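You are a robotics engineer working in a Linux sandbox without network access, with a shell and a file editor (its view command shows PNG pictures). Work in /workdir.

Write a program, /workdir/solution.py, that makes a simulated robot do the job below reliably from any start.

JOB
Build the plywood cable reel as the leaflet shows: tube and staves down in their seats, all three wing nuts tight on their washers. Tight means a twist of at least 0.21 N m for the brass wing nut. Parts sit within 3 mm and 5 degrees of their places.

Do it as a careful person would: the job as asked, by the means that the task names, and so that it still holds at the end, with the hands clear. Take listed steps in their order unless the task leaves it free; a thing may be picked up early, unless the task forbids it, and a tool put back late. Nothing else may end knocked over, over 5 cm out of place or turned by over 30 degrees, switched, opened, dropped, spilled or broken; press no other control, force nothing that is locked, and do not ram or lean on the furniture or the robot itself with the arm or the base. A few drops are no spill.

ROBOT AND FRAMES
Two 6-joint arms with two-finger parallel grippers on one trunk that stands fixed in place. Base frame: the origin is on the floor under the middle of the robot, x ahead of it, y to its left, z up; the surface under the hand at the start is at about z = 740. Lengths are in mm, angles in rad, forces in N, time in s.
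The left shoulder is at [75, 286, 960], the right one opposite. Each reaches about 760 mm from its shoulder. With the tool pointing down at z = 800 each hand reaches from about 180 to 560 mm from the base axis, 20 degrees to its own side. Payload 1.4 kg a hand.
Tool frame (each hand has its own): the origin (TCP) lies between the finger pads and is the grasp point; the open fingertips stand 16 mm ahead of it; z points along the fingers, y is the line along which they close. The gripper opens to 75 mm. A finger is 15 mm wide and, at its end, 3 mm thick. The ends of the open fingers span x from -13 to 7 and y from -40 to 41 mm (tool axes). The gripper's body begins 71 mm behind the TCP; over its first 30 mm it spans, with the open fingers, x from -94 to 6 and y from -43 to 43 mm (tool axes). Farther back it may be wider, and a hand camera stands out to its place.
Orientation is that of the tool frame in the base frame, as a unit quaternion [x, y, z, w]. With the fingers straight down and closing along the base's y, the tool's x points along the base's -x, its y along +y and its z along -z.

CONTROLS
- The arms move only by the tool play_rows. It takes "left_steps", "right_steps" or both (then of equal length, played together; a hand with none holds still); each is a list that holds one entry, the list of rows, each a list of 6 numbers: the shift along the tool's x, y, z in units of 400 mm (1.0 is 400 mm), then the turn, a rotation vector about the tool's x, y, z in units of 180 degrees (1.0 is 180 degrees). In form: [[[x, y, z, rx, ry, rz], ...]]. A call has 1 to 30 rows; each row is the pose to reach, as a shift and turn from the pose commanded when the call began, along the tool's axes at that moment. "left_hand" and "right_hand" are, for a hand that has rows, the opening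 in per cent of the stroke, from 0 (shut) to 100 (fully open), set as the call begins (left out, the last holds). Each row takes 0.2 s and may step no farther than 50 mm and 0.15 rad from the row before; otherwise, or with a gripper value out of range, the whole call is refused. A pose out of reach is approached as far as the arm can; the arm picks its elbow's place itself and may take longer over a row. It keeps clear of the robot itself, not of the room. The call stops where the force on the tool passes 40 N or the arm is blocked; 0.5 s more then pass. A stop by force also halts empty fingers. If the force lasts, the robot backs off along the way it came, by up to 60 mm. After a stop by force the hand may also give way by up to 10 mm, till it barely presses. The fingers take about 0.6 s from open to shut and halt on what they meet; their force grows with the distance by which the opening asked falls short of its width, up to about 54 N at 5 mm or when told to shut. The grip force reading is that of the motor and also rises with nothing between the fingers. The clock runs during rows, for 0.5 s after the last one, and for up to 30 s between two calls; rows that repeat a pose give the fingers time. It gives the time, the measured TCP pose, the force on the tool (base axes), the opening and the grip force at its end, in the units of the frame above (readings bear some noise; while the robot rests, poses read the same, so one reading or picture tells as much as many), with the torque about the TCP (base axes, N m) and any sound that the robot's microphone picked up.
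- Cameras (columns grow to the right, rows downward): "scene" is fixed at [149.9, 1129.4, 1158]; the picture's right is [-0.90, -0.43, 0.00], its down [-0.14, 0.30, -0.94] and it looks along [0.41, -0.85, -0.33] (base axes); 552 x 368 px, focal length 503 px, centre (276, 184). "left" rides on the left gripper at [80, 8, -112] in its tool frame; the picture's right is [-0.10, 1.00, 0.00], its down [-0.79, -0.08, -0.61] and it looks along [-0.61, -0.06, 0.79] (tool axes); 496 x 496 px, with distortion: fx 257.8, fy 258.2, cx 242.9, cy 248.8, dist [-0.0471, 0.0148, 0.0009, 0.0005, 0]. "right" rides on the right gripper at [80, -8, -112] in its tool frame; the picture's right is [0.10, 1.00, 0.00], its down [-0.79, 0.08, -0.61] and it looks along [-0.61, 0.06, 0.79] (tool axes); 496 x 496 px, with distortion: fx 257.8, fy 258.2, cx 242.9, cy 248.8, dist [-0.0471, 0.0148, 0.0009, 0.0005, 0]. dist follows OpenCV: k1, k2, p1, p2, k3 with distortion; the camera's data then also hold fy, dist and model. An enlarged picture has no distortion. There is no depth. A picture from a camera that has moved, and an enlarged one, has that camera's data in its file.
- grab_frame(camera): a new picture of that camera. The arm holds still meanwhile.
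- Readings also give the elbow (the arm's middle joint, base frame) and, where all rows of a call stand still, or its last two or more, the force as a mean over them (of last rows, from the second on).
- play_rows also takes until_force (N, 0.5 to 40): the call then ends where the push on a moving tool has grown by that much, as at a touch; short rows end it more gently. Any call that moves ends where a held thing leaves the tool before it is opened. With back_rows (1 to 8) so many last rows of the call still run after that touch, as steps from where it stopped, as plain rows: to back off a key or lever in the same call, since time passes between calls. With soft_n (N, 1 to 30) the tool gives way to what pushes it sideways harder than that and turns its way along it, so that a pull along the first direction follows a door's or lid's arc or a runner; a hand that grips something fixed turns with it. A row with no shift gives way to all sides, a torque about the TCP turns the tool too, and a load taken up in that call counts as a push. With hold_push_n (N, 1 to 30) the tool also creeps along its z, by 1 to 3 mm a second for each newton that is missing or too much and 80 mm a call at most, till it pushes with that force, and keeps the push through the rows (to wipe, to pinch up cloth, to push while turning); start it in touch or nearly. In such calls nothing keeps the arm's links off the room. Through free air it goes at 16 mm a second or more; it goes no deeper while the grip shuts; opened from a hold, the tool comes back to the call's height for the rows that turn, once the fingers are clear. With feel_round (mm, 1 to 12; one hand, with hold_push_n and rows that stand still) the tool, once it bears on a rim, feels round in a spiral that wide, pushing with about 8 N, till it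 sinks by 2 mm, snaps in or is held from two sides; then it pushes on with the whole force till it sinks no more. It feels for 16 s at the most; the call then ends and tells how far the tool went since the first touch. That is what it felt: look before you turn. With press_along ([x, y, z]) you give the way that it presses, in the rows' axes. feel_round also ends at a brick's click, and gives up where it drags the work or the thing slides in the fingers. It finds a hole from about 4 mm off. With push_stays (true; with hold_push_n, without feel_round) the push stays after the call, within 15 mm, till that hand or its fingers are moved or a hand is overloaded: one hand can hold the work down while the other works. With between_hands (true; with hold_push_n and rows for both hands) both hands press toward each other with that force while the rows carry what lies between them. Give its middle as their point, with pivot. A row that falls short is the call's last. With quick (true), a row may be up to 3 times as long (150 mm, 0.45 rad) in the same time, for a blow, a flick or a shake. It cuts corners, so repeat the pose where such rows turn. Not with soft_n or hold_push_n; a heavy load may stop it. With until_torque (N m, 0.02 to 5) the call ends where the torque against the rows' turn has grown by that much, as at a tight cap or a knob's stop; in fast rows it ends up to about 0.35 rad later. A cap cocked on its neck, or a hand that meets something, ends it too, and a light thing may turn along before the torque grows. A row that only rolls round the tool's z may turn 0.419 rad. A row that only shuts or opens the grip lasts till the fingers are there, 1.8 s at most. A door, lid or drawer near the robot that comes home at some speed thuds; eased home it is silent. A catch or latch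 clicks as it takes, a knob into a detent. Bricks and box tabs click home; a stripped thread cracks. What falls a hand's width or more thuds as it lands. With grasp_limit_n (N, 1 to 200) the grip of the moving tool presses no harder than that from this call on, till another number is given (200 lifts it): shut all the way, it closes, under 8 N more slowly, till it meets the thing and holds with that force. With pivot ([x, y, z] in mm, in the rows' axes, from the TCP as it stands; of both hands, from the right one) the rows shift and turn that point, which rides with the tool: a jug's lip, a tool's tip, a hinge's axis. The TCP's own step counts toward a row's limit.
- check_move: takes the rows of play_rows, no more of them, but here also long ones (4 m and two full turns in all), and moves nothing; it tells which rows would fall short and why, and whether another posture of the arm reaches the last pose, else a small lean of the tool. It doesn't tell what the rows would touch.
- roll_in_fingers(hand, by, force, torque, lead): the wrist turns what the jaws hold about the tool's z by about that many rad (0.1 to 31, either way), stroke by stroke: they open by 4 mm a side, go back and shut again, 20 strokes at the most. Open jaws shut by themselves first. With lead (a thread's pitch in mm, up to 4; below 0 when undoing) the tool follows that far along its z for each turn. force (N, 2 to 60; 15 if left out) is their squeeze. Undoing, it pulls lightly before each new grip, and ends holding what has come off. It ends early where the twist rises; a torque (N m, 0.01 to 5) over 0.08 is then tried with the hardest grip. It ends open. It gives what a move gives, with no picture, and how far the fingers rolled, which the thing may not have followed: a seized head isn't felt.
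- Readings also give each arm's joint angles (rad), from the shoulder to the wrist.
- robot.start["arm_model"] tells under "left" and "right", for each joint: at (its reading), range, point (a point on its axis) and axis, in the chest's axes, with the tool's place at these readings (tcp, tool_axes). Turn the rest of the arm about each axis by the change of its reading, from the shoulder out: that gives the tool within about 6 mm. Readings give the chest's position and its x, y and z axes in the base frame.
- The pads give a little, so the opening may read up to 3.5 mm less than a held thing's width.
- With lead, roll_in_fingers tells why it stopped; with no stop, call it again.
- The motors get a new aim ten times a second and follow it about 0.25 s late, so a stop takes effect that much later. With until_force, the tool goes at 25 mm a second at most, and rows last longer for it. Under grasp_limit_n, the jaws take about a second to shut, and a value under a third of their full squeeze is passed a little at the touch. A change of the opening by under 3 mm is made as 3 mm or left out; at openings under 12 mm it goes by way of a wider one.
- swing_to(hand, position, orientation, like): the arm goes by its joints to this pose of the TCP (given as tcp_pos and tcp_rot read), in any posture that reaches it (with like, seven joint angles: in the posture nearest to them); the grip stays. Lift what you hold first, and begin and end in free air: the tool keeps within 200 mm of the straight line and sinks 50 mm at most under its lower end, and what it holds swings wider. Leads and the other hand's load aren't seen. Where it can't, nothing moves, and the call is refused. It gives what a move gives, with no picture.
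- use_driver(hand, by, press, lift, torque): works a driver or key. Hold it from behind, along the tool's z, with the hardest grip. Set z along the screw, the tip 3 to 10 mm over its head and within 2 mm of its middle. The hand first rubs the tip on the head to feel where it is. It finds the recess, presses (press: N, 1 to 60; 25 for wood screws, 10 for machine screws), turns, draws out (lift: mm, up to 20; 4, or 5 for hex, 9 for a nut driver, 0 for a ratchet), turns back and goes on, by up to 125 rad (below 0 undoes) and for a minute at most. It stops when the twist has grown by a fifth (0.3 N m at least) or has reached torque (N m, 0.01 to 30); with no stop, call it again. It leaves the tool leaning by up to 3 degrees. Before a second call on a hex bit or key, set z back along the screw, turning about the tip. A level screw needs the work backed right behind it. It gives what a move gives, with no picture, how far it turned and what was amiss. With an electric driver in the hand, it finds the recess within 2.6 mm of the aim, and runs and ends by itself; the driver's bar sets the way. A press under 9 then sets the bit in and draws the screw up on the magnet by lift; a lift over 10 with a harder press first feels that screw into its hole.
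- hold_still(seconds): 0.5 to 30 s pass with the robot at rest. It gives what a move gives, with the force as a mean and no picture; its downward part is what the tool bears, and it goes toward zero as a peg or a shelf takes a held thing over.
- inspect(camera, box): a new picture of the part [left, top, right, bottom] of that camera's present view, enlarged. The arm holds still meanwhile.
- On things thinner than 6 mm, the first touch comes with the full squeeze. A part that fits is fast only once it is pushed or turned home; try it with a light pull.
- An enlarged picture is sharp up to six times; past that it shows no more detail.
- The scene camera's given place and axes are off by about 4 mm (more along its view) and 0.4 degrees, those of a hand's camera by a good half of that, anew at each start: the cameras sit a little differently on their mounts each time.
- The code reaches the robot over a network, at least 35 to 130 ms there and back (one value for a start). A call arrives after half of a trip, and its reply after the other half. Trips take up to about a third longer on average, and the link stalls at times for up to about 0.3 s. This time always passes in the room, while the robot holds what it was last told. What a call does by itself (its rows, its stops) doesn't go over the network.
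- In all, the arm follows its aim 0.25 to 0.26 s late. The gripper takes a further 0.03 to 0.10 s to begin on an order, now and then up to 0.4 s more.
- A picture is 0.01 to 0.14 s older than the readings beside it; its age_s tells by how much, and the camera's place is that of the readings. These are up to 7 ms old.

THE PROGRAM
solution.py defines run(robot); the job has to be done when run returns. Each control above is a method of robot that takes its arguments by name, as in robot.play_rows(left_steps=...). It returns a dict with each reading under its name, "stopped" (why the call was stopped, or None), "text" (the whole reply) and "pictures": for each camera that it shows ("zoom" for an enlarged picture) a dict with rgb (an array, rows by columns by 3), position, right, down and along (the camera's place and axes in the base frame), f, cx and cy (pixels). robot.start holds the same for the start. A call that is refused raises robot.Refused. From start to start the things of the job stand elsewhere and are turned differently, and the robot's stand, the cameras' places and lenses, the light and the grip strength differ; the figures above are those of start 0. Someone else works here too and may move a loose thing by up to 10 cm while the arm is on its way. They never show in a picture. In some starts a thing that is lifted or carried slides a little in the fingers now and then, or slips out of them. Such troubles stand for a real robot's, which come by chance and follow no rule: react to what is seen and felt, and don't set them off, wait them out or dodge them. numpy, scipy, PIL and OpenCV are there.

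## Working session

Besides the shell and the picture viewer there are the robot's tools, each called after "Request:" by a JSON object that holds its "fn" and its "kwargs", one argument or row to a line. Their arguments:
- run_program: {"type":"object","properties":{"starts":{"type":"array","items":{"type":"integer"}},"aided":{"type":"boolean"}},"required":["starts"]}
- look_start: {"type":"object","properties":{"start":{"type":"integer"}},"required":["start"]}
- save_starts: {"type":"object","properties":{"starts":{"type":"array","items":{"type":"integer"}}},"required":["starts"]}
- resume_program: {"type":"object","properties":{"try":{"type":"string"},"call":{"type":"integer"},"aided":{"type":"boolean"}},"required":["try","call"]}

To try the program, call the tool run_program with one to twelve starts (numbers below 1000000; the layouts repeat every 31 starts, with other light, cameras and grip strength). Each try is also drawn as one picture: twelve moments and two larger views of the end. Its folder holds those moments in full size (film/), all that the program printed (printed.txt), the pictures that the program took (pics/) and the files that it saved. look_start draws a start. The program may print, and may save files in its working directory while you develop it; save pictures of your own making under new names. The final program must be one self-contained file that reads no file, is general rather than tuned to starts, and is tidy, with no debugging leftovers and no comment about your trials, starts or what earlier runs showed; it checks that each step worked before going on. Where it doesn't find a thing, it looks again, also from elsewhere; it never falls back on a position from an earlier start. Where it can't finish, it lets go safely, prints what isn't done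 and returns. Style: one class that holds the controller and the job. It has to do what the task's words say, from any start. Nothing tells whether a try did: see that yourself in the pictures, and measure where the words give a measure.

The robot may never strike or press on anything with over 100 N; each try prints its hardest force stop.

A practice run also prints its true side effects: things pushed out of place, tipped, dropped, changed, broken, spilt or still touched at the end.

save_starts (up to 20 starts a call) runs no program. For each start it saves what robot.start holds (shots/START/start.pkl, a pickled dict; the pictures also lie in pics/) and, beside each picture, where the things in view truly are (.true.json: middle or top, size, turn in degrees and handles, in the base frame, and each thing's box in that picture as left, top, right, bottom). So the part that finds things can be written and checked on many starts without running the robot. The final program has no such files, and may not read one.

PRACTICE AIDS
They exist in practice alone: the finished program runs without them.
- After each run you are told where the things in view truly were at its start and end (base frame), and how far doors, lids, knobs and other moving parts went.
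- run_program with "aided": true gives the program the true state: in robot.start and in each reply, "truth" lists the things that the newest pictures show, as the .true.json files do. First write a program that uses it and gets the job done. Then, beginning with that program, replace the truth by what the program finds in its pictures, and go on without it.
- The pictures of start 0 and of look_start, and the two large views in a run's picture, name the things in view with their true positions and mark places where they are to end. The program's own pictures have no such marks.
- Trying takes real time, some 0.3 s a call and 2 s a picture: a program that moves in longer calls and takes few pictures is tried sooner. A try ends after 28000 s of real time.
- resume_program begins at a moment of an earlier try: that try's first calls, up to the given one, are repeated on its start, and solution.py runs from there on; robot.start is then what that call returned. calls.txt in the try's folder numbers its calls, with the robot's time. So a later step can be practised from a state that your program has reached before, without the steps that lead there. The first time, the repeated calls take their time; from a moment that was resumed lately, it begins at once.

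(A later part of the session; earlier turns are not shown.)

```bash
cd /workdir && cat src/c_vision.py src/d_estimate.py
```

```text
# ---------------------------------------------------------------- pictures

def make_view(camera, picture):
    """An undistorted picture with its pinhole model."""
    rgb, f, centre = picture["rgb"], picture["f"], np.array([picture["cx"], picture["cy"]])
    if "dist" in picture:
        lens = np.array([[f, 0, centre[0]], [0, picture["fy"], centre[1]], [0, 0, 1]])
        rgb = cv2.undistort(rgb, lens, np.array(picture["dist"], float), None, lens * [[1, 1, 1], [1, f / lens[1, 1], 1], [1, 1, 1]])
    return SimpleNamespace(camera=camera, rgb=rgb, f=f, centre=centre, size=np.array(rgb.shape[1::-1]),
                           smooth=cv2.GaussianBlur(rgb.astype(np.float32), (0, 0), 0.7), chamfer=None, colours=None)


def stated_pose(picture):
    T = shift(*picture["position"])
    T[:3, :3] = Rotation.from_matrix(np.array([picture["right"], picture["down"], picture["along"]]).T).as_matrix()
    return T


def project(view, points):
    return points[..., :2] / np.maximum(points[..., 2:], 5.0) * view.f + view.centre


def pixel_at(view, pixels):
    """Rows and columns of the pixels, and whether each shows the room rather than the robot or nothing."""
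    inside = ((pixels > 2) & (pixels < view.size - 3)).all(-1)
    column, row = np.moveaxis(np.clip(pixels + 0.5, 0, view.size - 1).astype(np.int32), -1, 0)
    return row, column, inside & ~view.hidden[row, column]


def colour_maps(view):
    """For each pixel, how much it looks like wood, blue paint, brass, steel and the bare table."""
    if view.colours is None:
        rgb = view.smooth / view.white
        hue, saturation, value = cv2.split(cv2.cvtColor(rgb.astype(np.float32) + 0.02, cv2.COLOR_RGB2HSV))

        def ramp(x, none, full):
            return np.clip((x - none) / (full - none), 0, 1)

        view.colours = np.array([
            ramp(hue, 8, 18) * ramp(hue, 48, 42) * ramp(saturation, 0.18, 0.3) * ramp(value, 0.3, 0.5),
            ramp(hue, 190, 203) * ramp(hue, 245, 232) * ramp(saturation, 0.22, 0.36),
            ramp(hue, 36, 43) * ramp(hue, 80, 68) * ramp(saturation, 0.14, 0.3) * ramp(value, 0.3, 0.5),
            ramp(saturation, 0.24, 0.15) * ramp(value, 1.1, 1.3) * (1 - 0.5 * ramp(value, 1.8, 2.2)),
            ramp(saturation, 0.24, 0.15) * ramp(value, 1.5, 1.3) * ramp(value, 0.45, 0.6)])
    return view.colours


def chamfer_maps(view):
    """For each of eight directions, the distance from every pixel to the nearest edge of about that direction."""
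    if view.chamfer is None:
        dx, dy = (cv2.Sobel(view.smooth, cv2.CV_32F, i, 1 - i) for i in (1, 0))
        size = dx * dx + dy * dy
        strongest = size.argmax(-1)[..., None]
        dx, dy, size = (np.take_along_axis(a, strongest, -1)[..., 0] for a in (dx, dy, size))
        floor = max(14.0, 2.5 * np.sqrt(np.median(size)))
        edge = cv2.Canny(dx.astype(np.int16), dy.astype(np.int16), floor, 2 * floor, L2gradient=True) > 0
        direction = np.arctan2(dx, -dy) * 8 / PI
        view.chamfer = np.array([
            cv2.distanceTransform((~edge | (np.abs(wrap(direction - k, 8)) > 1.0)).astype(np.uint8), cv2.DIST_L2, 3)
            for k in range(8)])
    return view.chamfer


def facing(edges, eyes):
    """Which edges would show from eyes (in the shape's frame) if nothing stood before them."""
    place, _, a, b, _ = edges.transpose(1, 0, 2)
    sees_a, sees_b = eyes @ a.T > dot(a, place), eyes @ b.T > dot(b, place)
    return np.where(dot(a, b) < 0.8, sees_a | sees_b, sees_a ^ sees_b)


def distinct(view, edges, pose):
    """Which edges are not the faint lower edge of a side that shows as a mere line."""
    place, _, a, b, widths = edges.transpose(1, 0, 2)
    sight = invert(pose)[:3, 3] - place
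    strips = widths[:, :2] * np.c_[dot(sight, a), dot(sight, b)] * view.f / dot(sight, sight)[:, None]
    lower = np.minimum(a @ pose[:3, :3].T @ view.up, b @ pose[:3, :3].T @ view.up) < -0.7
    return ~lower | (strips.max(1) > np.maximum(4.0, 2.2 * view.f / norm(sight)))


def unblocked(starts, eye, shape):
    """Which straight lines from starts to eye (in the shape's frame) pass the shape by."""
    ray = eye - starts + 1e-9
    crossings = (np.array([shape.low, shape.high])[:, None] - starts) / ray
    enter, leave = np.maximum(crossings.min(0).max(1), 0), np.minimum(crossings.max(0).min(1), 1)
    near = leave > enter
    free = np.ones(len(starts), bool)
    if near.any():
        share = enter[near, None] + (leave - enter)[near, None] * np.linspace(0.02, 1, 48) ** 1.5
        free[near] = shape.distance(starts[near, None] + share[..., None] * ray[near, None]).min(1) > -0.1
    return free


def match(view, shape, edges, poses, tolerance):
    """How well the shape at each of the poses (in the camera's frame) explains the picture, and how much of it shows."""
    places = carry(poses, edges[:, 0])
    pixels = project(view, places)
    run = project(view, places + 0.1 * edges[:, 1] @ np.swapaxes(poses[:, :3, :3], 1, 2)) - pixels
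    direction = np.rint(np.arctan2(run[..., 1], run[..., 0]) * 8 / PI).astype(int) % 8
    row, column, shown = pixel_at(view, pixels)
    front = facing(edges, invert(poses)[:, :3, 3])
    reach = np.maximum(1.3, tolerance * view.f / np.maximum(places[..., 2], 20))
    close = 1 / (1 + (chamfer_maps(view)[direction, row, column] / reach) ** 2)
    seen = (front & shown).sum(1)
    score = (close * (front & shown)).sum(1) / (seen + 2)
    if shape.colour is not None:
        row, column, shown = pixel_at(view, project(view, carry(poses, shape.inside)))
        score *= 0.4 + 0.6 * (colour_maps(view)[shape.colour, row, column] * shown).sum(1) / (shown.sum(1) + 0.5)
    return score, seen / (front.sum(1) + 1e-9)


def colour_share(view, shape, pose, edges):
    """How much of what lies just inside the edges has the shape's colour."""
    if shape.colour is None:
        return 1.0
    depth = np.minimum(edges[:, 4, :2] / 2, 3.0)
    inner = edges[:, 0] - edges[:, 2] * depth[:, 1:] - edges[:, 3] * depth[:, :1]
    row, column, _ = pixel_at(view, project(view, carry(pose, inner)))
    maps = colour_maps(view)[:, row, column]
    return np.mean(1 - maps[:STEEL].max(0) if shape.colour == STEEL else maps[shape.colour])


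def anneal(score, shape, spread, finest, rng, count=400):
    """Searches the twists of the shape within the covariance spread for the one that scores best."""
    root = np.linalg.cholesky(spread + 1e-12 * np.eye(6))
    sample = shape.outline[::max(1, len(shape.outline) // 40)]
    motion = np.concatenate([np.broadcast_to(np.eye(3), (len(sample), 3, 3)), np.cross(sample[:, None], np.eye(3)).transpose(0, 2, 1)], 2) @ root
    sizes, axes = np.linalg.eigh(np.einsum("nij,nik->jk", motion, motion) / len(sample))
    sizes, root = np.sqrt(np.maximum(sizes, 1e-12)), root @ axes
    tolerance = max(finest, sizes.max() / 2.5)
    trials = rng.normal(size=(2 * count, 6))
    trials[0] = 0
    while True:
        scores = score(trials @ root.T, tolerance)
        order = np.argsort(0.004 * dot(trials, trials) - scores)
        if tolerance < 0.7 * finest:
            return root @ trials[order[0]], scores[order[0]]
        best = trials[order[:count // 10]]
        trials = best[(rng.random(count) ** 2 * len(best)).astype(int)]
        trials = np.vstack([best, trials + rng.normal(size=trials.shape) * np.minimum(0.5, 0.6 * tolerance / sizes)])
        tolerance *= 0.72


def edge_offsets(view, shape, edges, pose, reach):
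    """Looks for each edge along its normal. Gives the pixels off, their slope for a twist, and which were found."""
    place, tangent, a, b, _ = edges.transpose(1, 0, 2)
    R, eye = pose[:3, :3], invert(pose)[:3, 3]
    points = carry(pose, place)
    pixels = project(view, points)
    along = unit(project(view, points + 0.01 * tangent @ R.T) - pixels)
    across = along[:, ::-1] * [1, -1]
    sees_a, sees_b = dot(eye - place, a) > 0, dot(eye - place, b) > 0
    higher = (a - b) @ R.T @ view.up
    own_a = np.where(sees_a & sees_b, higher > 0, sees_a)
    inward = -np.where(own_a[:, None], b, a)
    across *= np.sign(dot(project(view, points + 0.01 * inward @ R.T) - pixels, across) + 1e-15)[:, None]
    steps = np.arange(-np.ceil(reach) - 1, np.ceil(reach) + 1.1, 0.5)
    grid = (pixels[:, None] + steps[:, None] * across[:, None]).astype(np.float32)
    profile = sum(cv2.remap(view.smooth, *np.moveaxis(grid + np.float32(k * along[:, None]), -1, 0), cv2.INTER_LINEAR,
                            borderMode=cv2.BORDER_REPLICATE) for k in (-1, 0, 1)) / 3
    rise = profile[:, 2:] - profile[:, :-2]
    steps, strength = steps[1:-1], norm(rise)
    weight = np.sqrt(strength) * np.exp(-0.5 * (steps / (0.6 * reach)) ** 2)
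    if shape.colour is not None:
        signed = (sees_a ^ sees_b) | (np.abs(higher) > 0.5)
        weight *= np.where(signed[:, None] & (rise @ TINTS[shape.colour] < 0), 0.4, 1.0)
    peak = (strength[:, 1:-1] >= strength[:, :-2]) & (strength[:, 1:-1] > strength[:, 2:]) & (strength[:, 1:-1] > 5)
    index, each = (weight[:, 1:-1] * peak).argmax(1) + 1, np.arange(len(edges))
    before, top, after = (strength[each, index + k] for k in (-1, 0, 1))
    offsets = steps[index] + 0.25 * (before - after) / np.minimum(before - 2 * top + after, -1e-6)
    pull = np.c_[across, -dot(across, points[:, :2]) / points[:, 2]] * (view.f / points[:, 2:]) @ R
    return offsets, np.c_[pull, np.cross(place, pull)], peak.any(1)


def fit_edges(view, shape, edges, pose, spread, start, reach):
    """The twist from pose that lays the edges on those of the picture, its information, and the share that fits."""
    prior, estimate = np.linalg.inv(spread), start
    grain = np.hypot(0.5, 0.12 * view.f / norm(spot(pose, shape.centre)))
    for reach in np.geomspace(max(reach, 3 * grain), 3 * grain, 4):
        offsets, slope, found = edge_offsets(view, shape, edges, pose @ twist(estimate), reach)
        known, step = untwist(invert(pose @ twist(estimate)) @ pose), np.zeros(6)
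        for scale in (reach / 2, reach / 3, reach / 4):
            miss = offsets - slope @ step
            weight = found / (1 + (miss / scale) ** 2) ** 2 / grain ** 2 / max(1.0, np.sqrt(len(edges) / 12))
            information = slope.T @ (slope * weight[:, None])
            step = np.linalg.solve(information + prior, slope.T @ (weight * offsets) + prior @ known)
        estimate = untwist(twist(estimate) @ twist(step))
    return estimate, information, found & (np.abs(offsets - slope @ step) < 1.6 * grain)


# ---------------------------------------------------------------- the controller and the job

class Trouble(Exception):
    """A step did not work."""


# A joint truly stands at its reading plus six terms: offset, flex under weight, gain, backlash against the motor,
# backlash against weight, and a rest that changes as the arm moves.
JOINT_ERROR_SPREAD = np.array([[30, 30, 35, 40, 40, 60], [0.1, 3, 4, 6, 6, 6], [10] * 6, [2, 1.5, 1.5, 1.5, 1.5, 1.5],
                               [0.1, 3, 2, 2, 2, 2], [1.0, 1.0, 1.2, 1.5, 1.5, 1.5]]) / 1000
MIDDLE_JOINTS = np.array([0, 0.4, 0.2, 0.7, 0, 0])
# Per joint, the lead of the command: bias, friction, friction per N m of weight, share of the load's pull.
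LAG_GUESS = np.array([[0, 0.005, 0, 1], [0, 0.003, 0.0024, 1], [0, 0.006, 0.002, 1], [0, 0.011, 0, 1], [0, 0.008, 0, 1],
                      [0, 0.010, 0, 1]])
LAG_SPREAD = np.array([[0.004, 0.002, 0.0003, 0.3]] * 6)
PLAY = 0.002
PULSE_GAIN = np.array([0.4, 0.55, 0.6, 0.4, 0.35, 0.4])
PULSE_NOISE = np.array([0.0012, 0.0025, 0.0025, 0.0008, 0.0008, 0.0008])
JOINT_SETS = np.array([[number >> j & 1 for j in range(6)] for number in range(1, 64)], float)
PICTURE_NOISE = np.array([0.1, 0.1, 0.1, 0.001, 0.001, 0.001])
# Heading, radius, height, lean and roll of the tool.
SURVEY_STATIONS = {
    "left": [(-0.75, 300, 1000, 0.1, 0.2), (-0.6, 420, 1020, 0.42, -0.2), (-0.25, 350, 1020, 0.25, 0.0),
             (0.0, 430, 1010, 0.45, 0.25), (0.5, 360, 1020, 0.3, -0.3), (0.1, 260, 1000, 0.05, 0.0)],
    "right": [(0.0, 260, 1000, 0.05, 0.0), (-0.1, 430, 1010, 0.45, -0.25), (0.25, 350, 1020, 0.25, 0.0),
              (0.4, 430, 1010, 0.45, 0.2), (0.85, 420, 1020, 0.45, 0.0), (0.7, 300, 1000, 0.1, -0.2)]}
MAP_STEP = 4.0
MAP_AXES = np.arange(150, 830, MAP_STEP), np.arange(-620, 860, MAP_STEP)
OTHER = {"left": "right", "right": "left"}
JOINT_LEVERS = np.array([400, 400, 350, 240, 200, 120])
PARK_HEADINGS = np.array([0.6, 0.9, 0.3, 1.15])
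PLATFORM_FRONT = 125.0
# Below this height the robot's own guard keeps the gripper farther from the trunk.
GUARD_HEIGHT, GUARD_FRONT = 900.0, 162.0
REST_HEIGHT = 25.0
TRANSIT_GAP = 25.0
HOVER = 50.0
POISE = 6.0
SWEEP = 160.0
FARTHEST_ROD = 420.0
REGRASP_COST = 8.0
FULL_GRIP, NUT_GRIP = 200, 30
# A nut's thread, its height over the rod's tip when it meets the washer, and the twist (N m) for each rad beyond that.
PITCH = 1.0
NUT_HOME = -11.0
NUT_STIFFNESS = 0.5
TIGHT = 0.35
WING_CLEARANCE = 41.0
# Per kind: the height of the seat over the reel, how far above it the part first meets its guide, how closely it has to
# be aimed there (level, tilt, yaw), and the way in (outward, upward), which ends where the part is let go.
SEATINGS = {kind: SimpleNamespace(height=height, guide=guide, aim=aim, entry=entry)
            for kind, height, guide, aim, entry in [
                ("tube", -GROOVE, GROOVE, (0.5, 0.025, 1.0), [(0, 45), (0, 22), (0, 0)]),
                ("stave", -GROOVE, GROOVE, (0.5, 0.025, 0.01), [(25, 35), (0, 22), (0, 0)]),
                ("top", 132, 27, (0.6, 0.015, 0.012), [(0, 60), (0, 43), (0, 0)]),
                ("hub", 132, 15, (0.5, 0.02, 0.012), [(0, 48), (0, 30), (0, 0)]),
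                ("washer", 134, 13, (0.7, 0.1, 1.0), [(0, 45), (0, 28), (0, RIB)]),
                ("nut", 136, 11, (0.7, 0.03, 0.1), [(0, 42), (0, 25), (0, 2)])]}
PARTS = ["reel", "top", "stave 0", "stave 1", "stave 2", "hub", "tube", "washer 0", "washer 1", "washer 2", "nut 0", "nut 1",
         "nut 2"]
KINDS = {"reel": reel_shape, "top": top_shape, "stave": stave_shape, "hub": hub_shape, "tube": tube_shape,
         "washer": washer_shape, "board": board_shape, "ribs": ribs_shape, "nut": nut_shape, "rod": rod_shape,
         "flange": flange_shape}


def map_cells(places):
    return tuple(np.clip(np.rint((places[..., i] - axis[0]) / MAP_STEP).astype(int), 0, len(axis) - 1)
                 for i, axis in enumerate(MAP_AXES))


def strain(q):
    """The cost of coming near the end of a joint, or near the straight elbow, where small moves can't be controlled."""
    return 4 * np.clip(1 - joint_slack(q) / 0.3, 0, 1) ** 2 + 40 * np.fmax(-0.62 - q[..., 2], 0) ** 2


class ReelBuilder:
    """Keeps one joint estimate of the arms' errors and the things' poses, and builds the reel with it."""

    def __init__(self, robot):
        self.robot = robot
        self.rng = np.random.default_rng(0)
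        self.shapes = {kind: make() for kind, make in KINDS.items()}
        self.covariance = np.zeros((0, 0))
        self.nodes, self.things, self.arms, self.lenses, self.whites = {}, {}, {}, {}, {}
        self.kept = None
        for hand, side in SIDE.items():
            self.anchor(hand + " base", None, shift(60, 300 * side, 960), [5, 5, 4, 0.01, 0.014, 0.005])
            q, base = self.joint_reading(robot.start, hand), shift(60, 300 * side, 960)
            mount = invert(base @ arm_frames(q)[6]) @ stated_pose(robot.start["pictures"][hand])
            self.anchor(hand + " camera", hand, mount, [1.5, 1.5, 1.5, 0.003, 0.003, 0.003])
            self.arms[hand] = SimpleNamespace(
                base=base, mount=mount, pictures=1, q=q, command=q, way=np.zeros(6), extra=np.zeros((6, 2)), held=None, way_out=[], clear=75,
                opening=robot.start[hand + "_opening"], errors=np.zeros((6, 6)), at=self.extend(36),
                lag=LAG_GUESS.copy(), lag_spread=np.array([np.diag(row ** 2) for row in LAG_SPREAD]))
            self.covariance[self.arms[hand].at, self.arms[hand].at] = np.diag(JOINT_ERROR_SPREAD.ravel() ** 2)
        self.anchor("scene camera", None, stated_pose(robot.start["pictures"]["scene"]), [3, 3, 6, 0.005, 0.005, 0.005])
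        for camera, picture in robot.start["pictures"].items():
            self.lenses[camera] = make_view(camera, picture)

    # ------------------------------------------------------------ the estimate

    def extend(self, count):
        self.covariance = np.pad(self.covariance, (0, count))
        return slice(len(self.covariance) - count, len(self.covariance))

    def anchor(self, name, parent, pose, spread):
        """Starts the estimate of a pose over its parent afresh; spread is a covariance or six deviations."""
        at = self.nodes[name].at if name in self.nodes else self.extend(6)
        self.nodes[name] = SimpleNamespace(parent=parent, pose=pose, at=at)
        self.covariance[at] = self.covariance[:, at] = 0
        self.covariance[at, at] = spread if np.ndim(spread) == 2 else np.diag(np.square(spread))

    def loosen(self, name, spread):
        at = self.nodes[name].at
        self.covariance[at, at] += spread

    def error_terms(self, hand, q):
        arm = self.arms[hand]
        torque = sum(weight_torques(q, *self.load(hand)))
        return np.stack(np.broadcast_arrays(1.0, torque, q - MIDDLE_JOINTS, arm.way, np.tanh(torque / 0.05), 1.0), -2)

    def true_joints(self, hand, q):
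        return q + (self.error_terms(hand, q) * self.arms[hand].errors).sum(-2)

    def load(self, hand):
        """The mass in the hand, and its place in the tool's frame."""
        name = self.arms[hand].held
        if name is None:
            return 0.0, np.zeros(3)
        return self.things[name].shape.mass, spot(self.nodes[name].pose, self.things[name].shape.centre)

    def linearised(self, name):
        """The pose of a hand, camera or thing in the room, and how its twist follows the estimate's errors."""
        if name is None:
            return EYE, np.zeros((6, len(self.covariance)))
        if name in SIDE:
            arm = self.arms[name]
            terms = self.error_terms(name, arm.q)
            q = arm.q + (terms * arm.errors).sum(0)
            parent, own, at = name + " base", arm_frames(q)[6], arm.at
            effect = (arm_screws(q)[:, None] * terms).reshape(6, 36)
        else:
            node = self.nodes[name]
            parent, own, at, effect = node.parent, node.pose, node.at, np.eye(6)
        pose, slope = self.linearised(parent)
        slope = adjoint(invert(own)) @ slope
        slope[:, at] += effect
        return pose @ own, slope

    def pose(self, name):
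        if name is None:
            return EYE
        if name in SIDE:
            return self.nodes[name + " base"].pose @ arm_frames(self.true_joints(name, self.arms[name].q))[6]
        return self.pose(self.nodes[name].parent) @ self.nodes[name].pose

    def centre(self, name):
        return spot(self.pose(name), self.things[name].shape.centre)

    def relative(self, name, frame):
        (pose, slope), (frame_pose, frame_slope) = self.linearised(name), self.linearised(frame)
        pose = invert(frame_pose) @ pose
        return pose, slope - adjoint(invert(pose)) @ frame_slope

    def reparent(self, name, parent):
        """Lets the thing ride with another parent from now on."""
        pose, slope = self.relative(name, parent)
        node = self.nodes[name]
        node.parent, node.pose = parent, pose
        self.covariance[node.at] = slope @ self.covariance
        self.covariance[:, node.at] = self.covariance @ slope.T

    def absorb(self, name, frame, measured, information):
        """Corrects the estimate by a measured pose of a thing in a frame."""
        noise = np.diag(PICTURE_NOISE ** 2)
        information = information @ np.linalg.inv(np.eye(6) + noise @ information)
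        applied = np.zeros(len(self.covariance))
        for _ in range(3):
            pose, slope = self.relative(name, frame)
            lever = self.covariance @ slope.T
            gain = lever @ np.linalg.solve(np.eye(6) + information @ slope @ lever, information)
            step = gain @ (untwist(invert(pose) @ measured) + slope @ applied) - applied
            applied += step
            for node in self.nodes.values():
                node.pose = node.pose @ twist(step[node.at])
            for arm in self.arms.values():
                arm.errors += step[arm.at].reshape(6, 6)
        self.covariance -= gain @ lever.T
        self.covariance = (self.covariance + self.covariance.T) / 2

    def set_joints(self, hand, q):
        """Notes new joint readings; the farther a joint has turned, the less is known of its unexplained error."""
        arm = self.arms[hand]
        moved = np.abs(q - arm.q)
        keep = np.exp(-(moved + 0.3 * moved.max()) / 0.4 - 0.03 * np.minimum(moved / 0.003, 1))
        at = np.arange(arm.at.stop - 6, arm.at.stop)
        self.covariance[at] *= keep[:, None]
        self.covariance[:, at] *= keep
        self.covariance[at, at] += (1 - keep ** 2) * JOINT_ERROR_SPREAD[5] ** 2
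        arm.errors[5] *= keep
        arm.q = q

    @staticmethod
    def joint_reading(reply, hand):
        side = SIDE[hand]
        q = (np.delete(reply[hand + "_joint angles"], 2) - np.array([0, 0, PI / 2, 0, PI / 2, 0])) * [-side, 1, 1, 1, side, -side]
        tool = shift(60, 300 * side, 960) @ arm_frames(q)[6]
        slope = tool[:3, :3] @ arm_screws(q)[:3]
        return q + slope.T @ np.linalg.solve(slope @ slope.T + 350.0 ** 2 * np.eye(3) / 4, reply[hand + "_tcp_pos"] - tool[:3, 3])
```

```bash
cd /workdir && cat src/e_look.py
```

```text
    # ------------------------------------------------------------ looking

    def shoot(self, camera, points=None):
        """Takes a picture; with points of the room, an enlarged one of just these."""
        if points is None:
            picture = self.robot.grab_frame(camera=camera)["pictures"][camera]
        else:
            lens = self.lenses[camera]
            pixels = np.clip(project(lens, carry(invert(self.pose(camera + " camera")), points)), 0, lens.size)
            low, high = pixels.min(0) - 12, pixels.max(0) + 12
            half = lens.size / 2 * np.clip(((high - low) / lens.size).max(), 1 / 5, 1)
            middle = np.clip((low + high) / 2, half, lens.size - half)
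            frame = [int(x) for x in (*(middle - half), *(middle + half))]
            picture = self.robot.inspect(camera=camera, box=frame)["pictures"]["zoom"]
        view = make_view(camera, picture)
        if camera in SIDE:
            arm, stated = self.arms[camera], invert(self.arms[camera].base) @ stated_pose(picture)
            arm.pictures += 1
            arm.mount = arm.mount @ twist(untwist(invert(arm_frames(arm.q)[6] @ arm.mount) @ stated) / arm.pictures)
            self.note_joints(camera, arm_joints(stated @ invert(arm.mount)))
        view.joints = {hand: (arm.q, arm.way.copy()) for hand, arm in self.arms.items()}
        self.orient(view)
        view.hidden = self.robot_mask(view)
        if points is None:
            self.whites[camera] = self.table_colour(view)
        view.white = self.whites[camera]
        return view

    def orient(self, view):
        view.pose, slope = self.linearised(view.camera + " camera")
        view.up, view.spread = view.pose[2, :3], slope @ self.covariance @ slope.T

    def revisit(self, views):
        """Yields earlier pictures, each with the estimate set to the posture in which it was taken."""
        present = {hand: (arm.q, arm.way) for hand, arm in self.arms.items()}

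        def assume(joints):
            for hand, (q, way) in joints.items():
                self.set_joints(hand, q)
                self.arms[hand].way = way.copy()

        try:
            for view in views:
                assume(view.joints)
                self.orient(view)
                yield view
        finally:
            assume(present)

    def robot_mask(self, view):
        mask = np.zeros(view.size[::-1], np.uint8)
        for hand, arm in self.arms.items():
            tool = invert(view.pose) @ self.pose(hand)
            for piece in gripper_pieces(arm.opening):
                corners = carry(tool, piece)
                if corners[:, 2].max() > 10:
                    cv2.fillConvexPoly(mask, cv2.convexHull(np.clip(project(view, corners), -3e4, 3e4).astype(np.int32)), 1)
            if hand != view.camera:
                balls = self.arm_balls(hand, self.true_joints(hand, arm.q)[None], arm.opening)[0]
                balls = balls[balls[:, 3] > 8.9]
                for place, radius in zip(carry(invert(view.pose), balls[:, :3]), balls[:, 3]):
                    if place[2] > radius:
                        cv2.circle(mask, project(view, place).astype(int).tolist(), int(radius * view.f / place[2]), 1, -1)
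        grow = 2 * int(np.clip(view.f / (90 if view.camera in SIDE else 500), 3, 16)) + 1
        return cv2.dilate(mask, np.ones((grow, grow), np.uint8)) > 0

    def table_colour(self, view):
        """The colour of the bare table, which the camera's cast and brightness are judged by."""
        x, y = np.meshgrid(np.arange(320, 760, 10.0), np.arange(-450, 700, 10.0))
        row, column, shown = pixel_at(view, project(view, carry(invert(view.pose), np.c_[x.ravel(), y.ravel(), np.full(x.size, TABLE)])))
        if shown.sum() < 50:
            return self.whites.get(view.camera, np.median(view.smooth, axis=(0, 1)))
        colours = view.smooth[row[shown], column[shown]]
        grey = colours[np.ptp(colours, axis=1) < 0.3 * colours.max(1)]
        return np.median(grey if len(grey) > 30 else colours, axis=0)

    def visible_edges(self, view, name, shape, pose):
        """The edges of the shape, at a pose in the camera's frame, that nothing known hides."""
        edges = shape.edges[facing(shape.edges, invert(pose)[:3, 3]) & distinct(view, shape.edges, pose)]
        edges = edges[pixel_at(view, project(view, carry(pose, edges[:, 0])))[2]]
        blockers = [(shape, pose)] + [(self.things[other].shape, invert(view.pose) @ self.pose(other))
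                                      for other in self.others(name)]
        for blocker, where in blockers:
            starts = carry(invert(where) @ pose, edges[:, 0] + 0.25 * (edges[:, 2] + edges[:, 3]))
            edges = edges[unblocked(starts, invert(where)[:3, 3], blocker)]
        return edges

    def measure(self, view, name, shape, pose, spread):
        """Fits the shape near a pose in the camera's frame. Gives None where too little of it is in sight."""
        edges = self.visible_edges(view, name, shape, pose)
        if len(edges) < 12:
            return None
        scale = view.f / norm(spot(pose, shape.centre))
        lever = np.c_[np.ones((1, 3)), np.full((1, 3), shape.radius * 0.7)]
        about = adjoint(shift(*-shape.centre))
        doubt = np.sqrt(np.linalg.eigvalsh(lever.T * (about @ spread @ about.T) * lever).max())
        estimate = np.zeros(6)
        if doubt * scale > 2.5 and doubt > 0.7:
            sample = shape.edges if np.trace(spread[3:, 3:]) > 0.2 ** 2 else edges
            sample = sample[self.rng.permutation(len(sample))[:260]]
            estimate = anneal(lambda twists, tolerance: match(view, shape, sample, pose @ twist(twists), tolerance)[0],
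                              shape, spread, max(0.5, 1.5 / scale), self.rng)[0]
            edges = self.visible_edges(view, name, shape, pose @ twist(estimate))
            if len(edges) < 12:
                return SimpleNamespace(quality=0.0, surprise=0.0, count=0, edges=edges, good=np.zeros(len(edges), bool), pose=pose)
        estimate, information, good = fit_edges(view, shape, edges, pose, spread, estimate, np.clip(2 * doubt * scale, 3, 7))
        fitted = pose @ twist(estimate)
        quality = good.mean() * np.clip(0.3 + 1.4 * colour_share(view, shape, fitted, edges), 0, 1)
        return SimpleNamespace(pose=fitted, twist=estimate, information=information, edges=edges, good=good,
                               count=good.sum(), quality=quality, surprise=estimate @ np.linalg.solve(spread, estimate))

    def observe(self, view, name, slack=None):
        """Corrects the estimate by what the picture shows of a thing, allowing for the covariance slack if need be.

        Gives True where the thing is seen, False where it should be and is not, None where it is hidden.
        """
        shape, frame = self.things[name].shape, view.camera + " camera"
        self.orient(view)
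        pose, slope = self.relative(name, frame)
        spread = slope @ self.covariance @ slope.T + np.diag(PICTURE_NOISE ** 2)
        fit, extra = self.measure(view, name, shape, pose, spread), 0.0
        if fit is None:
            return None
        if slack is not None and (fit.quality < 0.8 or fit.surprise > 20):
            wider = self.measure(view, name, shape, pose, spread + slack)
            if wider and (wider.quality > fit.quality + 0.08 or fit.surprise > 30):
                fit, extra = wider, slack
        self.note_fit(view, name, fit)
        if fit.quality < 0.5 or fit.surprise > 45:
            return None if len(fit.edges) < 30 else False
        self.loosen(name, extra)
        known = np.linalg.solve(spread + extra, fit.twist)
        measured = fit.pose @ twist(np.linalg.solve(fit.information + 0.02 * np.linalg.inv(spread + extra), known))
        self.absorb(name, frame, measured, fit.information)
        return True

    def slack(self, name):
        """How far a thing may have gone from its estimate unnoticed: in the fingers, in its seat, or lying loose."""
        thing, pose = self.things[name], self.pose(name)
        if self.nodes[name].parent in SIDE:
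            return self.finger_spread(name, 3, 1, 0.04, 0.12)
        if thing.kind == "rod":
            return None
        if thing.seat is not None:
            return self.room_spread(name, pose, 0.6, 0.5, 0.005, 0.8 if thing.kind == "nut" else 0.01)
        return self.room_spread(name, pose, 5, 0.3, 0.004, 8 / thing.shape.radius if thing.shape.period else 0.002)

    def surroundings(self, name):
        outline = carry(self.pose(name), self.things[name].shape.outline)
        return np.vstack([outline + step for step in 12 * np.r_[np.eye(3), -np.eye(3)]])

    def look(self, camera, names, points=None):
        """Observes things in a picture of some points, by default of the first thing. Gives what was seen of each."""
        view = self.shoot(camera, self.surroundings(names[0]) if points is None else points)
        return {name: self.observe(view, name, self.slack(name) if camera in SIDE else None) for name in names}

    def note_fit(self, view, name, fit):
        pass

    def room_spread(self, name, pose, level, height, tilt, yaw):
        """The covariance of a thing at a pose whose centre may be off by these deviations in the room's axes."""
        shape = self.shapes[kind_of(name)]
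        A = adjoint(invert(pose) @ shift(*spot(pose, shape.centre)))
        return A @ np.diag(np.square([level, level, height, tilt, tilt, yaw])) @ A.T

    def finger_spread(self, name, slide, across, cant, pivot):
        """The covariance of a held thing that may have moved along and across the pads, and turned between them."""
        pose, shape = self.nodes[name].pose, self.things[name].shape
        small = shape.radius < 30
        A = adjoint(invert(pose) @ shift(*spot(pose, shape.centre) * small))
        return A @ np.diag(np.square([slide, across, slide, cant, pivot * (1 + small), cant])) @ A.T

    def register(self, name, pose, spread, parent=None):
        kind = kind_of(name)
        failed = self.things[name].failed if name in self.things else []
        self.things[name] = SimpleNamespace(kind=kind, shape=self.shapes[kind], lost=False, seat=None, grasp=None,
                                            hand=None, checked=False, failed=failed)
        self.anchor(name, parent, pose, spread)

    # ------------------------------------------------------------ finding things

    def others(self, name):
        return [other for other, thing in self.things.items() if other != name and not thing.lost]

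    def explained(self, view, name, floor):
        """The pixels that other known things cover, as far as they stand out over a floor."""
        mask = np.zeros(view.size[::-1], np.uint8)
        for other in self.others(name):
            shape = self.things[other].shape
            if shape.colour is not None:
                for part in shape.parts:
                    places = carry(self.pose(other), part)
                    corners = carry(invert(view.pose), places)
                    if corners[:, 2].min() > 10 and (floor < TABLE + 50 or places[:, 2].max() > floor + 5):
                        cv2.fillConvexPoly(mask, cv2.convexHull(np.rint(project(view, corners)).astype(np.int32)), 1)
        return cv2.dilate(mask, np.ones((5, 5), np.uint8)) > 0

    def overlaps(self, name, pose):
        inside = carry(pose, self.shapes[kind_of(name)].inside)
        return any(np.mean(self.things[other].shape.distance(carry(invert(self.pose(other)), inside)) < 0.5) > 0.25
                   for other in self.others(name))

    def vote(self, views, name, points, colour, doubt, floor=TABLE):
        """The share of the pictures that show a colour at points of the room; one where they are covered counts as doubt."""
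        votes, voters = np.zeros(points.size // 3, np.float32), np.full(points.size // 3, 0.3, np.float32)
        for view in views:
            row, column, shown = pixel_at(view, project(view, carry(invert(view.pose), points.reshape(-1, 3))))
            covered = self.explained(view, name, floor)[row, column]
            votes += shown * ~covered * colour_maps(view)[colour, row, column]
            voters += shown * np.where(covered, doubt, 1.0)
        return (votes / voters).reshape(points.shape[:-1])

    def likely_places(self, views, name, rest, floor, near=None, reach=np.inf):
        """Poses on a level surface at which the pictures agree on the colour and outline of a thing, best first."""
        shape = self.shapes[kind_of(name)]
        xs, ys = MAP_AXES
        if near is not None:
            xs, ys = (axis[np.abs(axis - middle) < reach + shape.radius] for axis, middle in zip((xs, ys), near))
        if min(len(xs), len(ys)) < 3:
            return []
        grid = np.stack(np.meshgrid(xs, ys, indexing="ij"), -1)
        centred = shift(*-spot(rest, shape.centre)[:2]) @ rest
        inside, around = (carry(centred, points) for points in (shape.inside, shape.around))
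        heights = np.unique(np.round(inside[:, 2] / 30), return_inverse=True)[1]
        levels = np.array([inside[heights == i, 2].mean() for i in range(heights.max() + 1)])
        around = around[np.abs(around[:, 2, None] - levels).min(1) < 6]
        points = np.array([np.dstack([grid, np.full(grid.shape[:2], floor + level)]) for level in levels])
        layers, size = self.vote(views, name, points, shape.colour, 0.3, floor) ** 1.5, int(shape.radius / 4) + 6
        yaws = np.arange(0, 2 * PI, PI / 12) if shape.radius > 30 and shape.period > 3 else np.zeros(1)
        scores = np.zeros((len(yaws),) + grid.shape[:2])
        for i, yaw in enumerate(yaws):
            kernels = np.zeros((len(levels), 2 * size + 1, 2 * size + 1), np.float32)
            for points, weight in ((inside, 1.0), (around, -0.6)):
                cells = np.rint(carry(turn("z", yaw), points)[:, :2] / 4).astype(int) + size
                np.add.at(kernels, (np.abs(points[:, 2, None] - levels).argmin(1), *cells.T), weight / max(1, len(points)))
            scores[i] = sum(cv2.filter2D(a, -1, k, borderType=cv2.BORDER_REPLICATE) for a, k in zip(layers, kernels))
        best = ndimage.gaussian_filter(scores.max(0), 0.7)
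        peaks = np.argwhere((best == ndimage.maximum_filter(best, max(5, int(shape.radius / 10)))) & (best > 0.03))
        if not len(peaks):
            return []
        peaks = peaks[np.argsort(-best[tuple(peaks.T)])[:40]]
        poses = np.array([shift(*grid[i, j], floor) @ turn("z", yaws[scores[:, i, j].argmax()]) @ centred for i, j in peaks])
        fits, shares = np.array([match(view, shape, shape.edges[::3], invert(view.pose) @ poses, 2 + shape.radius / 20)
                                 for view in views]).transpose(1, 0, 2)
        merits = best[tuple(peaks.T)] * ((fits * shares).sum(0) / (shares.sum(0) + 0.5)) ** 2
        return [pose for pose in poses[np.argsort(-merits)] if not self.overlaps(name, pose)]

    def best_views(self, views, name, pose, count):
        """The pictures that show most of a thing at a pose."""
        shape = self.shapes[kind_of(name)]
        merits = []
        for view in views:
            seen = invert(view.pose) @ pose
            share = len(self.visible_edges(view, name, shape, seen)) / max(1, facing(shape.edges, invert(seen)[:3, 3]).sum())
            steep = 0.4 + abs(unit(view.pose[:3, 3] - pose[:3, 3])[2])
            merits.append(share ** 2 * steep * view.f / norm(spot(seen, shape.centre)) * (share > 0.25))
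        return [views[i] for i in np.argsort(merits)[::-1][:count] if merits[i] > 0.1 * max(merits)]

    def try_place(self, views, name, pose, level, height, tilt):
        """Fits a thing of unknown turn near a pose to the pictures that show it best. Gives the quality and the pose."""
        shape = self.shapes[kind_of(name)]
        views = self.best_views(views, name, pose, 3)
        round_about = shape.period < 3
        yaw = 0.002 if round_about else 0.3 if shape.radius > 30 else 1.8
        sample = shape.edges[self.rng.permutation(len(shape.edges))[:300]]
        best = 0.0, pose

        def spread(view, pose, *deviations):
            A = adjoint(invert(pose) @ view.pose)
            return self.room_spread(name, pose, *deviations) + A @ view.spread @ A.T

        for first in views[:2]:
            seen = invert(first.pose) @ pose
            finest = max(0.5, 1.5 * norm(seen[:3, 3]) / first.f)

            def score(twists, tolerance):
                value, share = match(first, shape, sample, seen @ twist(twists), tolerance)
                return value * np.minimum(1, 3 * share)

            seen = seen @ twist(anneal(score, shape, spread(first, pose, level, height, tilt, yaw), finest, self.rng, 300)[0])
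            if round_about and shape.period:
                turned = seen @ turn("z", np.arange(0, shape.period, 0.025))
                seen = turned[match(first, shape, shape.edges, turned, 1.5 * finest)[0].argmax()]
            found, qualities = first.pose @ seen, []
            for view in sorted(views, key=lambda view: view is not first):
                fit = self.measure(view, name, shape, invert(view.pose) @ found,
                                   spread(view, found, 2.5, max(1.5, height / 2), max(0.015, tilt / 3), 0.04))
                qualities.append(fit.quality if fit else 0.0)
                if view is first and fit:
                    found = view.pose @ fit.pose
            best = max(best, (float(np.mean(qualities) + np.median(qualities)) / 2, found), key=lambda result: result[0])
            if best[0] > 0.75:
                break
        return best

    def floor_under(self, name, place):
        """The height of the known surface next below a place."""
        heights = np.arange(TABLE, place[2] + 4, 0.5)
        points = np.c_[np.tile(place[:2], (len(heights), 1)), heights]
        solid = np.zeros(len(heights), bool)
        for other in self.others(name):
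            if self.things[other].kind in ("board", "reel", "top", "hub") or other == "ribs" and kind_of(name) == "washer":
                solid |= self.things[other].shape.distance(carry(invert(self.pose(other)), points)) < 0.3
        return heights[solid].max(initial=TABLE)

    def find(self, views, name, stances, near=None, reach=np.inf, least=0.55):
        """Searches the pictures for a thing in each of some stances (rest, height of the floor, looseness of its tilt)."""
        shape = self.shapes[kind_of(name)]
        best = SimpleNamespace(quality=0.0)
        for rest, floor, tilt in stances:
            height = 1.0 + 60 * tilt
            for guess in self.likely_places(views, name, rest, floor, near, reach)[:4]:
                quality, pose = self.try_place(views, name, guess, 4 + shape.radius / 15, height, tilt)
                if quality > best.quality and not self.overlaps(name, pose):
                    best = SimpleNamespace(quality=quality, pose=pose, rest=rest, floor=floor, tilt=tilt, height=height)
                if best.quality > 0.75:
                    break
            if best.quality > 0.8:
                break
        self.note_find(name, best)
        if best.quality < least:
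            return False
        if shape.radius < 30 and "board" in self.things:
            best.floor = self.floor_under(name, np.r_[spot(best.pose, shape.centre)[:2], best.floor + 3])
        pose = best.pose if best.tilt > 0.05 else standing(shape, best.pose, best.rest, best.floor)
        self.register(name, pose, self.room_spread(name, pose, 12, best.height / 2, best.tilt, 0.08))
        for view in self.revisit(self.best_views(views, name, pose, 9)):
            self.observe(view, name)
        for view in self.revisit(views):
            self.orient(view)
        return True

    def note_find(self, name, best):
        pass

    def map_table(self, views):
        """Notes where the table is, and where the top flange's rest may stand on it."""
        cells = np.stack(np.meshgrid(*MAP_AXES, [TABLE], indexing="ij"), -1)[:, :, 0]
        under = {name: thing.shape.distance(carry(invert(self.pose(name)), cells + (self.centre(name)[2] - TABLE) * UP))
                 for name, thing in self.things.items() if not thing.lost}
        table = (self.vote(views, None, cells, BARE, 0.0) > 0.45) | (np.min(list(under.values()), 0) < 14)
        wood = np.minimum(*(self.vote(views, None, cells + height * UP, WOOD, 0.1) for height in (15, 24))) > 0.4
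        wood = ndimage.binary_opening(wood & (under["top"] < 130), iterations=1) | (norm((cells - self.centre("top"))[..., :2]) < 120)
        table = ndimage.binary_opening(ndimage.binary_fill_holes(ndimage.binary_closing(table | wood, iterations=3)), iterations=4)
        self.inland = ndimage.distance_transform_edt(np.pad(table, 1))[1:-1, 1:-1] * MAP_STEP
        self.off_rest, self.off_back = (
            (ndimage.distance_transform_edt(~area) - ndimage.distance_transform_edt(area)) * MAP_STEP
            for area in (wood, ~table & (cells[..., 0] > 620) & (np.abs(cells[..., 1] - 150) < 600)))

    def place_board(self):
        """The washers lie in a row on ribs, on the far half of their board."""
        places = np.array([self.centre(name) for name in self.others(None) if kind_of(name) == "washer"])
        middle = (places.max(0) + places.min(0)) / 2
        row = places[places[:, 1].argmax()] - places[places[:, 1].argmin()]
        pose = shift(*middle[:2], TABLE) @ turn("z", np.arctan2(-row[0], row[1])) @ shift(-35)
        self.register("board", pose, self.room_spread("board", pose, 1, 0.5, 0.002, 0.01))
        self.register("ribs", EYE, np.full(6, 1e-3), "board")
```

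```bash
cd /workdir && cat src/f_move.py
```

```text
    # ------------------------------------------------------------ moving

    def solve(self, hand, tools):
        """The joint readings at which the tool truly stands at a pose, or at each of many."""
        true = arm_joints(invert(self.nodes[hand + " base"].pose) @ tools)
        reachable = np.isfinite(true).all(-1)
        q = true.copy()
        for _ in range(3 if true.size < 3000 else 1):
            q[reachable] += true[reachable] - self.true_joints(hand, q[reachable])
        return q

    def lag_terms(self, hand, q, way):
        """What the command must lead a joint by is made of a bias, friction, friction from weight, and the load's pull."""
        own, carried = weight_torques(q, *self.load(hand))
        return np.stack(np.broadcast_arrays(1.0, way, way * np.abs(own + carried), -carried / STIFFNESS), -1)

    def lead(self, hand, q, way):
        """The command that holds the joints at q, or just turns them the given ways."""
        return q + dot(self.lag_terms(hand, q, way), self.arms[hand].lag)

    def send(self, commands, opening=None, **options):
        """Plays rows of joint commands, for one hand or both."""
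        rows = {}
        for hand, joints in commands.items():
            rows[hand], last = [], self.arms[hand].command
            for q in np.clip(joints, LOWEST + 0.004, HIGHEST - 0.004):
                rows[hand] += list(subdivided(last, q, 3 if options.get("quick") else 1))
                last = q
        length = max(map(len, rows.values()))
        rows = {hand: np.array(joints + joints[-1:] * (length - len(joints))) for hand, joints in rows.items()}
        if opening is not None:
            options.update({hand + "_hand": float(np.clip(opening / 0.75, 0, 100)) for hand in rows})
        for first in range(0, length, 30):
            for hand, joints in rows.items():
                arm, joints = self.arms[hand], joints[first:first + 30]
                steps = untwist(invert(arm_frames(arm.command)[6]) @ arm_frames(joints)[6])
                options[hand + "_steps"] = [(steps / [400, 400, 400, PI, PI, PI]).tolist()]
                arm.command = joints[-1]
            try:
                reply = self.robot.play_rows(**options)
            except self.robot.Refused as refusal:
                for hand in rows:
                    self.resync(hand)
                raise Trouble(f"the move was refused: {refusal}")
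            self.read(reply)
            shortfalls = [float(mm) for mm in re.findall(r"short by ([0-9.]+) mm", reply["text"])]
            if reply["stopped"] or "out of reach" in reply["text"]:
                for hand in rows:
                    self.resync(hand)
                if reply["stopped"] or max(shortfalls, default=np.inf) > 10:
                    raise Trouble("the move was cut short: " + (reply["stopped"] or "out of reach"))

    def play(self, paths, free=True, press=0.0, focus=np.zeros(3), **options):
        """Moves the hands along paths of joint readings, bearing down with a force at a point of the tool.

        In free air the joints' lag is learned from the outcome.
        """
        commands = {}
        for hand, path in paths.items():
            ways, way, last = [], np.zeros(6), self.arms[hand].q
            for q in path:
                turning = np.abs(q - last) > PLAY
                way, last = np.where(turning, np.sign(q - last), way), np.where(turning, q, last)
                ways.append(way)
            rests = 2 if options.get("quick") else 1
            path = np.vstack([path] + rests * [path[-1:]])
            bearing = weight_torques(path, press / 9.81, focus)[1] / STIFFNESS
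            commands[hand] = self.lead(hand, path, np.array(ways + rests * ways[-1:])) + bearing
        paths = {hand: np.vstack([self.arms[hand].q, path]) for hand, path in paths.items()}
        self.send(commands, **options)
        for hand, path in paths.items():
            arm = self.arms[hand]
            for j in range(6):
                far = path[np.abs(path[:, j] - path[-1, j]) > 0.02, j]
                if len(far) and abs(arm.q[j] - far[-1]) > 0.01:
                    arm.way[j] = np.sign(arm.q[j] - far[-1])
                    arm.extra[j] = 0
                    if free and not options.get("quick"):
                        self.learn_lag(hand, j)

    def read(self, reply):
        for hand, arm in self.arms.items():
            self.note_joints(hand, self.joint_reading(reply, hand))
            arm.opening, arm.torque = reply[hand + "_opening"], reply[hand + "_ft_torque"]

    def note_joints(self, hand, q):
        arm = self.arms[hand]
        moved = np.abs(q - arm.q) > 0.0007
        arm.way = np.clip(arm.way + moved * (q - arm.q) / PLAY, -1, 1)
        if moved.any():
            self.set_joints(hand, q)
        arm.q = q

    def learn_lag(self, hand, j):
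        arm = self.arms[hand]
        terms = self.lag_terms(hand, arm.q, arm.way)[j]
        arm.lag_spread[j] += np.diag(np.square([0.001, 0.0003, 0, 0]))
        lever = arm.lag_spread[j] @ terms
        gain = lever / (terms @ lever + 0.004 ** 2)
        arm.lag[j] += gain * np.clip(arm.command[j] - arm.q[j] - terms @ arm.lag[j], -0.03, 0.03)
        arm.lag_spread[j] -= np.outer(gain, lever)

    def resync(self, hand):
        """At the start and after a stop the robot's own command is unknown; a swing to where the hand stands sets it."""
        arm = self.arms[hand]
        arm.command = arm.q
        for height in (0, 3, 8):
            command = self.lead(hand, arm.q, 0.0)
            tool = shift(z=height) @ arm.base @ arm_frames(np.clip(command, LOWEST + 0.01, HIGHEST - 0.01))[6]
            try:
                reply = self.robot.swing_to(hand=hand, position=tool[:3, 3].tolist(),
                                            orientation=Rotation.from_matrix(tool[:3, :3]).as_quat().tolist())
            except self.robot.Refused:
                continue
            self.read(reply)
            arm.command = arm.q if reply["stopped"] else arm_joints(invert(arm.base) @ tool)
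            if not reply["stopped"]:
                return

    def glide(self, hand, waypoints, step=7.0, **options):
        """Moves the tool along straight lines, by about step mm a row."""
        tools, last = [], self.pose(hand)
        for goal in waypoints:
            move = untwist(invert(last) @ goal)
            count = int(max(norm(move[:3]), 200 * norm(move[3:])) / step) + 1
            tools += list(last @ twist(np.linspace(0, 1, count + 1)[1:, None] * move))
            last = goal
        path = self.solve(hand, np.array(tools))
        if joint_slack(path).min() < -0.02:
            raise Trouble("a pose is out of reach")
        self.play({hand: path}, **options)

    def nudge(self, hand, wanted):
        """Turns sticking joints by a few mrad, with a short pulse beyond their friction, and learns what that takes."""
        arm = self.arms[hand]
        before, way = arm.q, np.sign(wanted)
        side, each = (way > 0).astype(int), np.arange(6)
        pulse = self.lead(hand, before, 1.25 * way) + way * arm.extra[each, side] + wanted / PULSE_GAIN
        self.send({hand: np.array([pulse, self.lead(hand, before + wanted, 0.0)])})
        got = way * (arm.q - before)
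        short = (np.abs(wanted) - got) / PULSE_GAIN
        arm.extra[each, side] += np.abs(way) * np.where(got < 0.0005, np.clip(short, 0.003, 0.008), 0.35 * short)
        arm.extra = np.clip(arm.extra, -0.012, 0.025)

    def offsets(self, hand, goal, focus):
        """The shift and turn (room axes) from a point of the tool to its goal, and how the joints move that point."""
        tool = self.pose(hand)
        A = adjoint(invert(shift(*spot(tool, focus))) @ tool)
        return A @ untwist(invert(tool) @ goal), A @ arm_screws(self.true_joints(hand, self.arms[hand].q))

    def settle(self, hand, goal, allowed, focus=np.zeros(3), tries=7):
        """Brings a point of the tool to its goal within what is allowed in level, height, tilt and yaw.

        Where no height is given, it brings the point to where a turn of the shoulder alone lowers it onto the goal.
        Gives how many corrections that took.
        """
        level, height, tilt, yaw = allowed
        weights = 1 / np.array([level, level, height or 1, tilt, tilt, yaw])
        for count in range(tries):
            error, slope = self.offsets(hand, goal, focus)
            if norm(error[:2]) > 6 or norm(error[3:5]) > tilt + 0.05 or abs(error[5]) > yaw + 0.05:
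                self.glide(hand, [goal if height else self.poised(hand, goal)], step=4)
                continue
            if height is None:
                if not 0.3 * POISE < -error[2] < 2 * POISE:
                    self.lower(hand, -error[2] - POISE, focus)
                    continue
                share = slope[:, 1] / slope[2, 1]
                error, slope = error - share * error[2], slope - np.outer(share, slope[2])
            error, slope = weights * error, weights[:, None] * slope
            self.note_settle(hand, count, error)
            if max(norm(error[:2]), abs(error[2]), norm(error[3:5]), abs(error[5])) < 1:
                return count
            steps = np.linalg.pinv(slope * JOINT_SETS[:, None], 1e-6) @ error * JOINT_SETS
            noise = norm(slope.T) * 0.6 * (PULSE_NOISE * JOINT_SETS + 0.2 * np.abs(steps))
            step = steps[np.argmin(norm(steps @ slope.T - error) ** 2 + norm(noise) ** 2 + norm(steps / 0.04) ** 2)]
            if np.abs(step).max() > 0.025:
                self.play({hand: self.arms[hand].q + np.array([step / 2, step])})
            else:
                self.nudge(hand, step * 0.014 / max(0.014, np.abs(step).max()))
        return tries

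    def note_settle(self, *what):
        pass

    def poised(self, hand, goal):
        """The pose a little above the goal from which a turn of the shoulder alone lowers the tool onto it."""
        base = self.nodes[hand + " base"].pose
        true = arm_joints(invert(base) @ goal)
        if joint_slack(true) < -0.2:
            raise Trouble("a pose is out of reach")
        true[1] -= POISE / (norm((goal - base)[:2, 3]) - 20)
        return base @ arm_frames(true)[6]

    def lower(self, hand, depth, focus=np.zeros(3)):
        """Lowers a point of the tool by the shoulder alone, so that friction keeps the other joints where they are."""
        angle = -depth / self.offsets(hand, self.pose(hand), focus)[1][2, 1]
        shares = np.minimum(np.arange(1, abs(depth) / 4 + 2) * 4 / abs(depth), 1)
        shoulder = np.eye(6)[1]
        self.send({hand: self.lead(hand, self.arms[hand].q + shares[:, None] * angle * shoulder, np.sign(angle) * shoulder)})

    def release(self, hand, opening):
        """Frees the jaws while the push is taken out of the arm, so that the hand neither dips nor lifts what it held."""
        arm = self.arms[hand]
        self.send({hand: self.lead(hand, arm.q[None], arm.way / 2)}, opening, grasp_limit_n=FULL_GRIP)

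    def set_jaws(self, hand, opening, force=FULL_GRIP):
        self.send({hand: self.arms[hand].command[None]}, opening, grasp_limit_n=force)

    def paced(self, corners, first=12.0, last=8.0, fastest=42.0):
        """Rows along straight lines in joint space, short near both ends; a radian counts as 330 mm."""
        fine = np.vstack([corners[:1]] + [np.linspace(a, b, 21)[1:] for a, b in zip(corners, corners[1:])])
        tools = arm_frames(fine)[6]
        steps = untwist(invert(tools[:-1]) @ tools[1:])
        along = np.r_[0, np.cumsum(np.maximum(norm(steps[:, :3]), 330 * norm(steps[:, 3:])) + 1e-6)]
        rate = 1 / np.minimum(np.minimum(first + along, last + (along[-1] - along)), fastest)
        time = np.r_[0, np.cumsum(np.diff(along) * (rate[1:] + rate[:-1]) / 2)]
        moments = np.linspace(0, time[-1], int(time[-1] + 0.7) + 2)[1:] if time[-1] > 1 else time[-1:]
        return np.array([np.interp(moments, time, joint) for joint in fine.T]).T

    def move(self, hand, goal, opening=None):
        """Brings the joints through free air to the given readings."""
        if joint_slack(goal) < 0:
            raise Trouble("a pose is out of reach")
        self.play({hand: self.route(hand, goal, max(self.arms[hand].opening, opening or 0))}, opening=opening)

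    def park(self, hand):
        """Takes an arm aside, to where it least hides the reel from the scene camera."""
        goals = arm_joints(np.array([pointing(polar(250, heading, 40), heading, 0.2) for heading in SIDE[hand] * PARK_HEADINGS]))
        balls = self.arm_balls(hand, goals, 40)
        aside = segment_distance(balls[..., :3], self.pose("scene camera")[:3, 3], self.centre("reel") + 70 * UP) - balls[..., 3]
        goal = goals[np.minimum(aside.min(1) // 25, 3).argmax()]
        if np.abs(goal - self.arms[hand].q).max() > 0.1:
            self.move(hand, goal)

    def travel(self, hand, tool, opening=None):
        """Brings the tool through free air to a pose, with the other arm out of the way."""
        self.park(OTHER[hand])
        self.move(hand, self.solve(hand, tool), opening)
```

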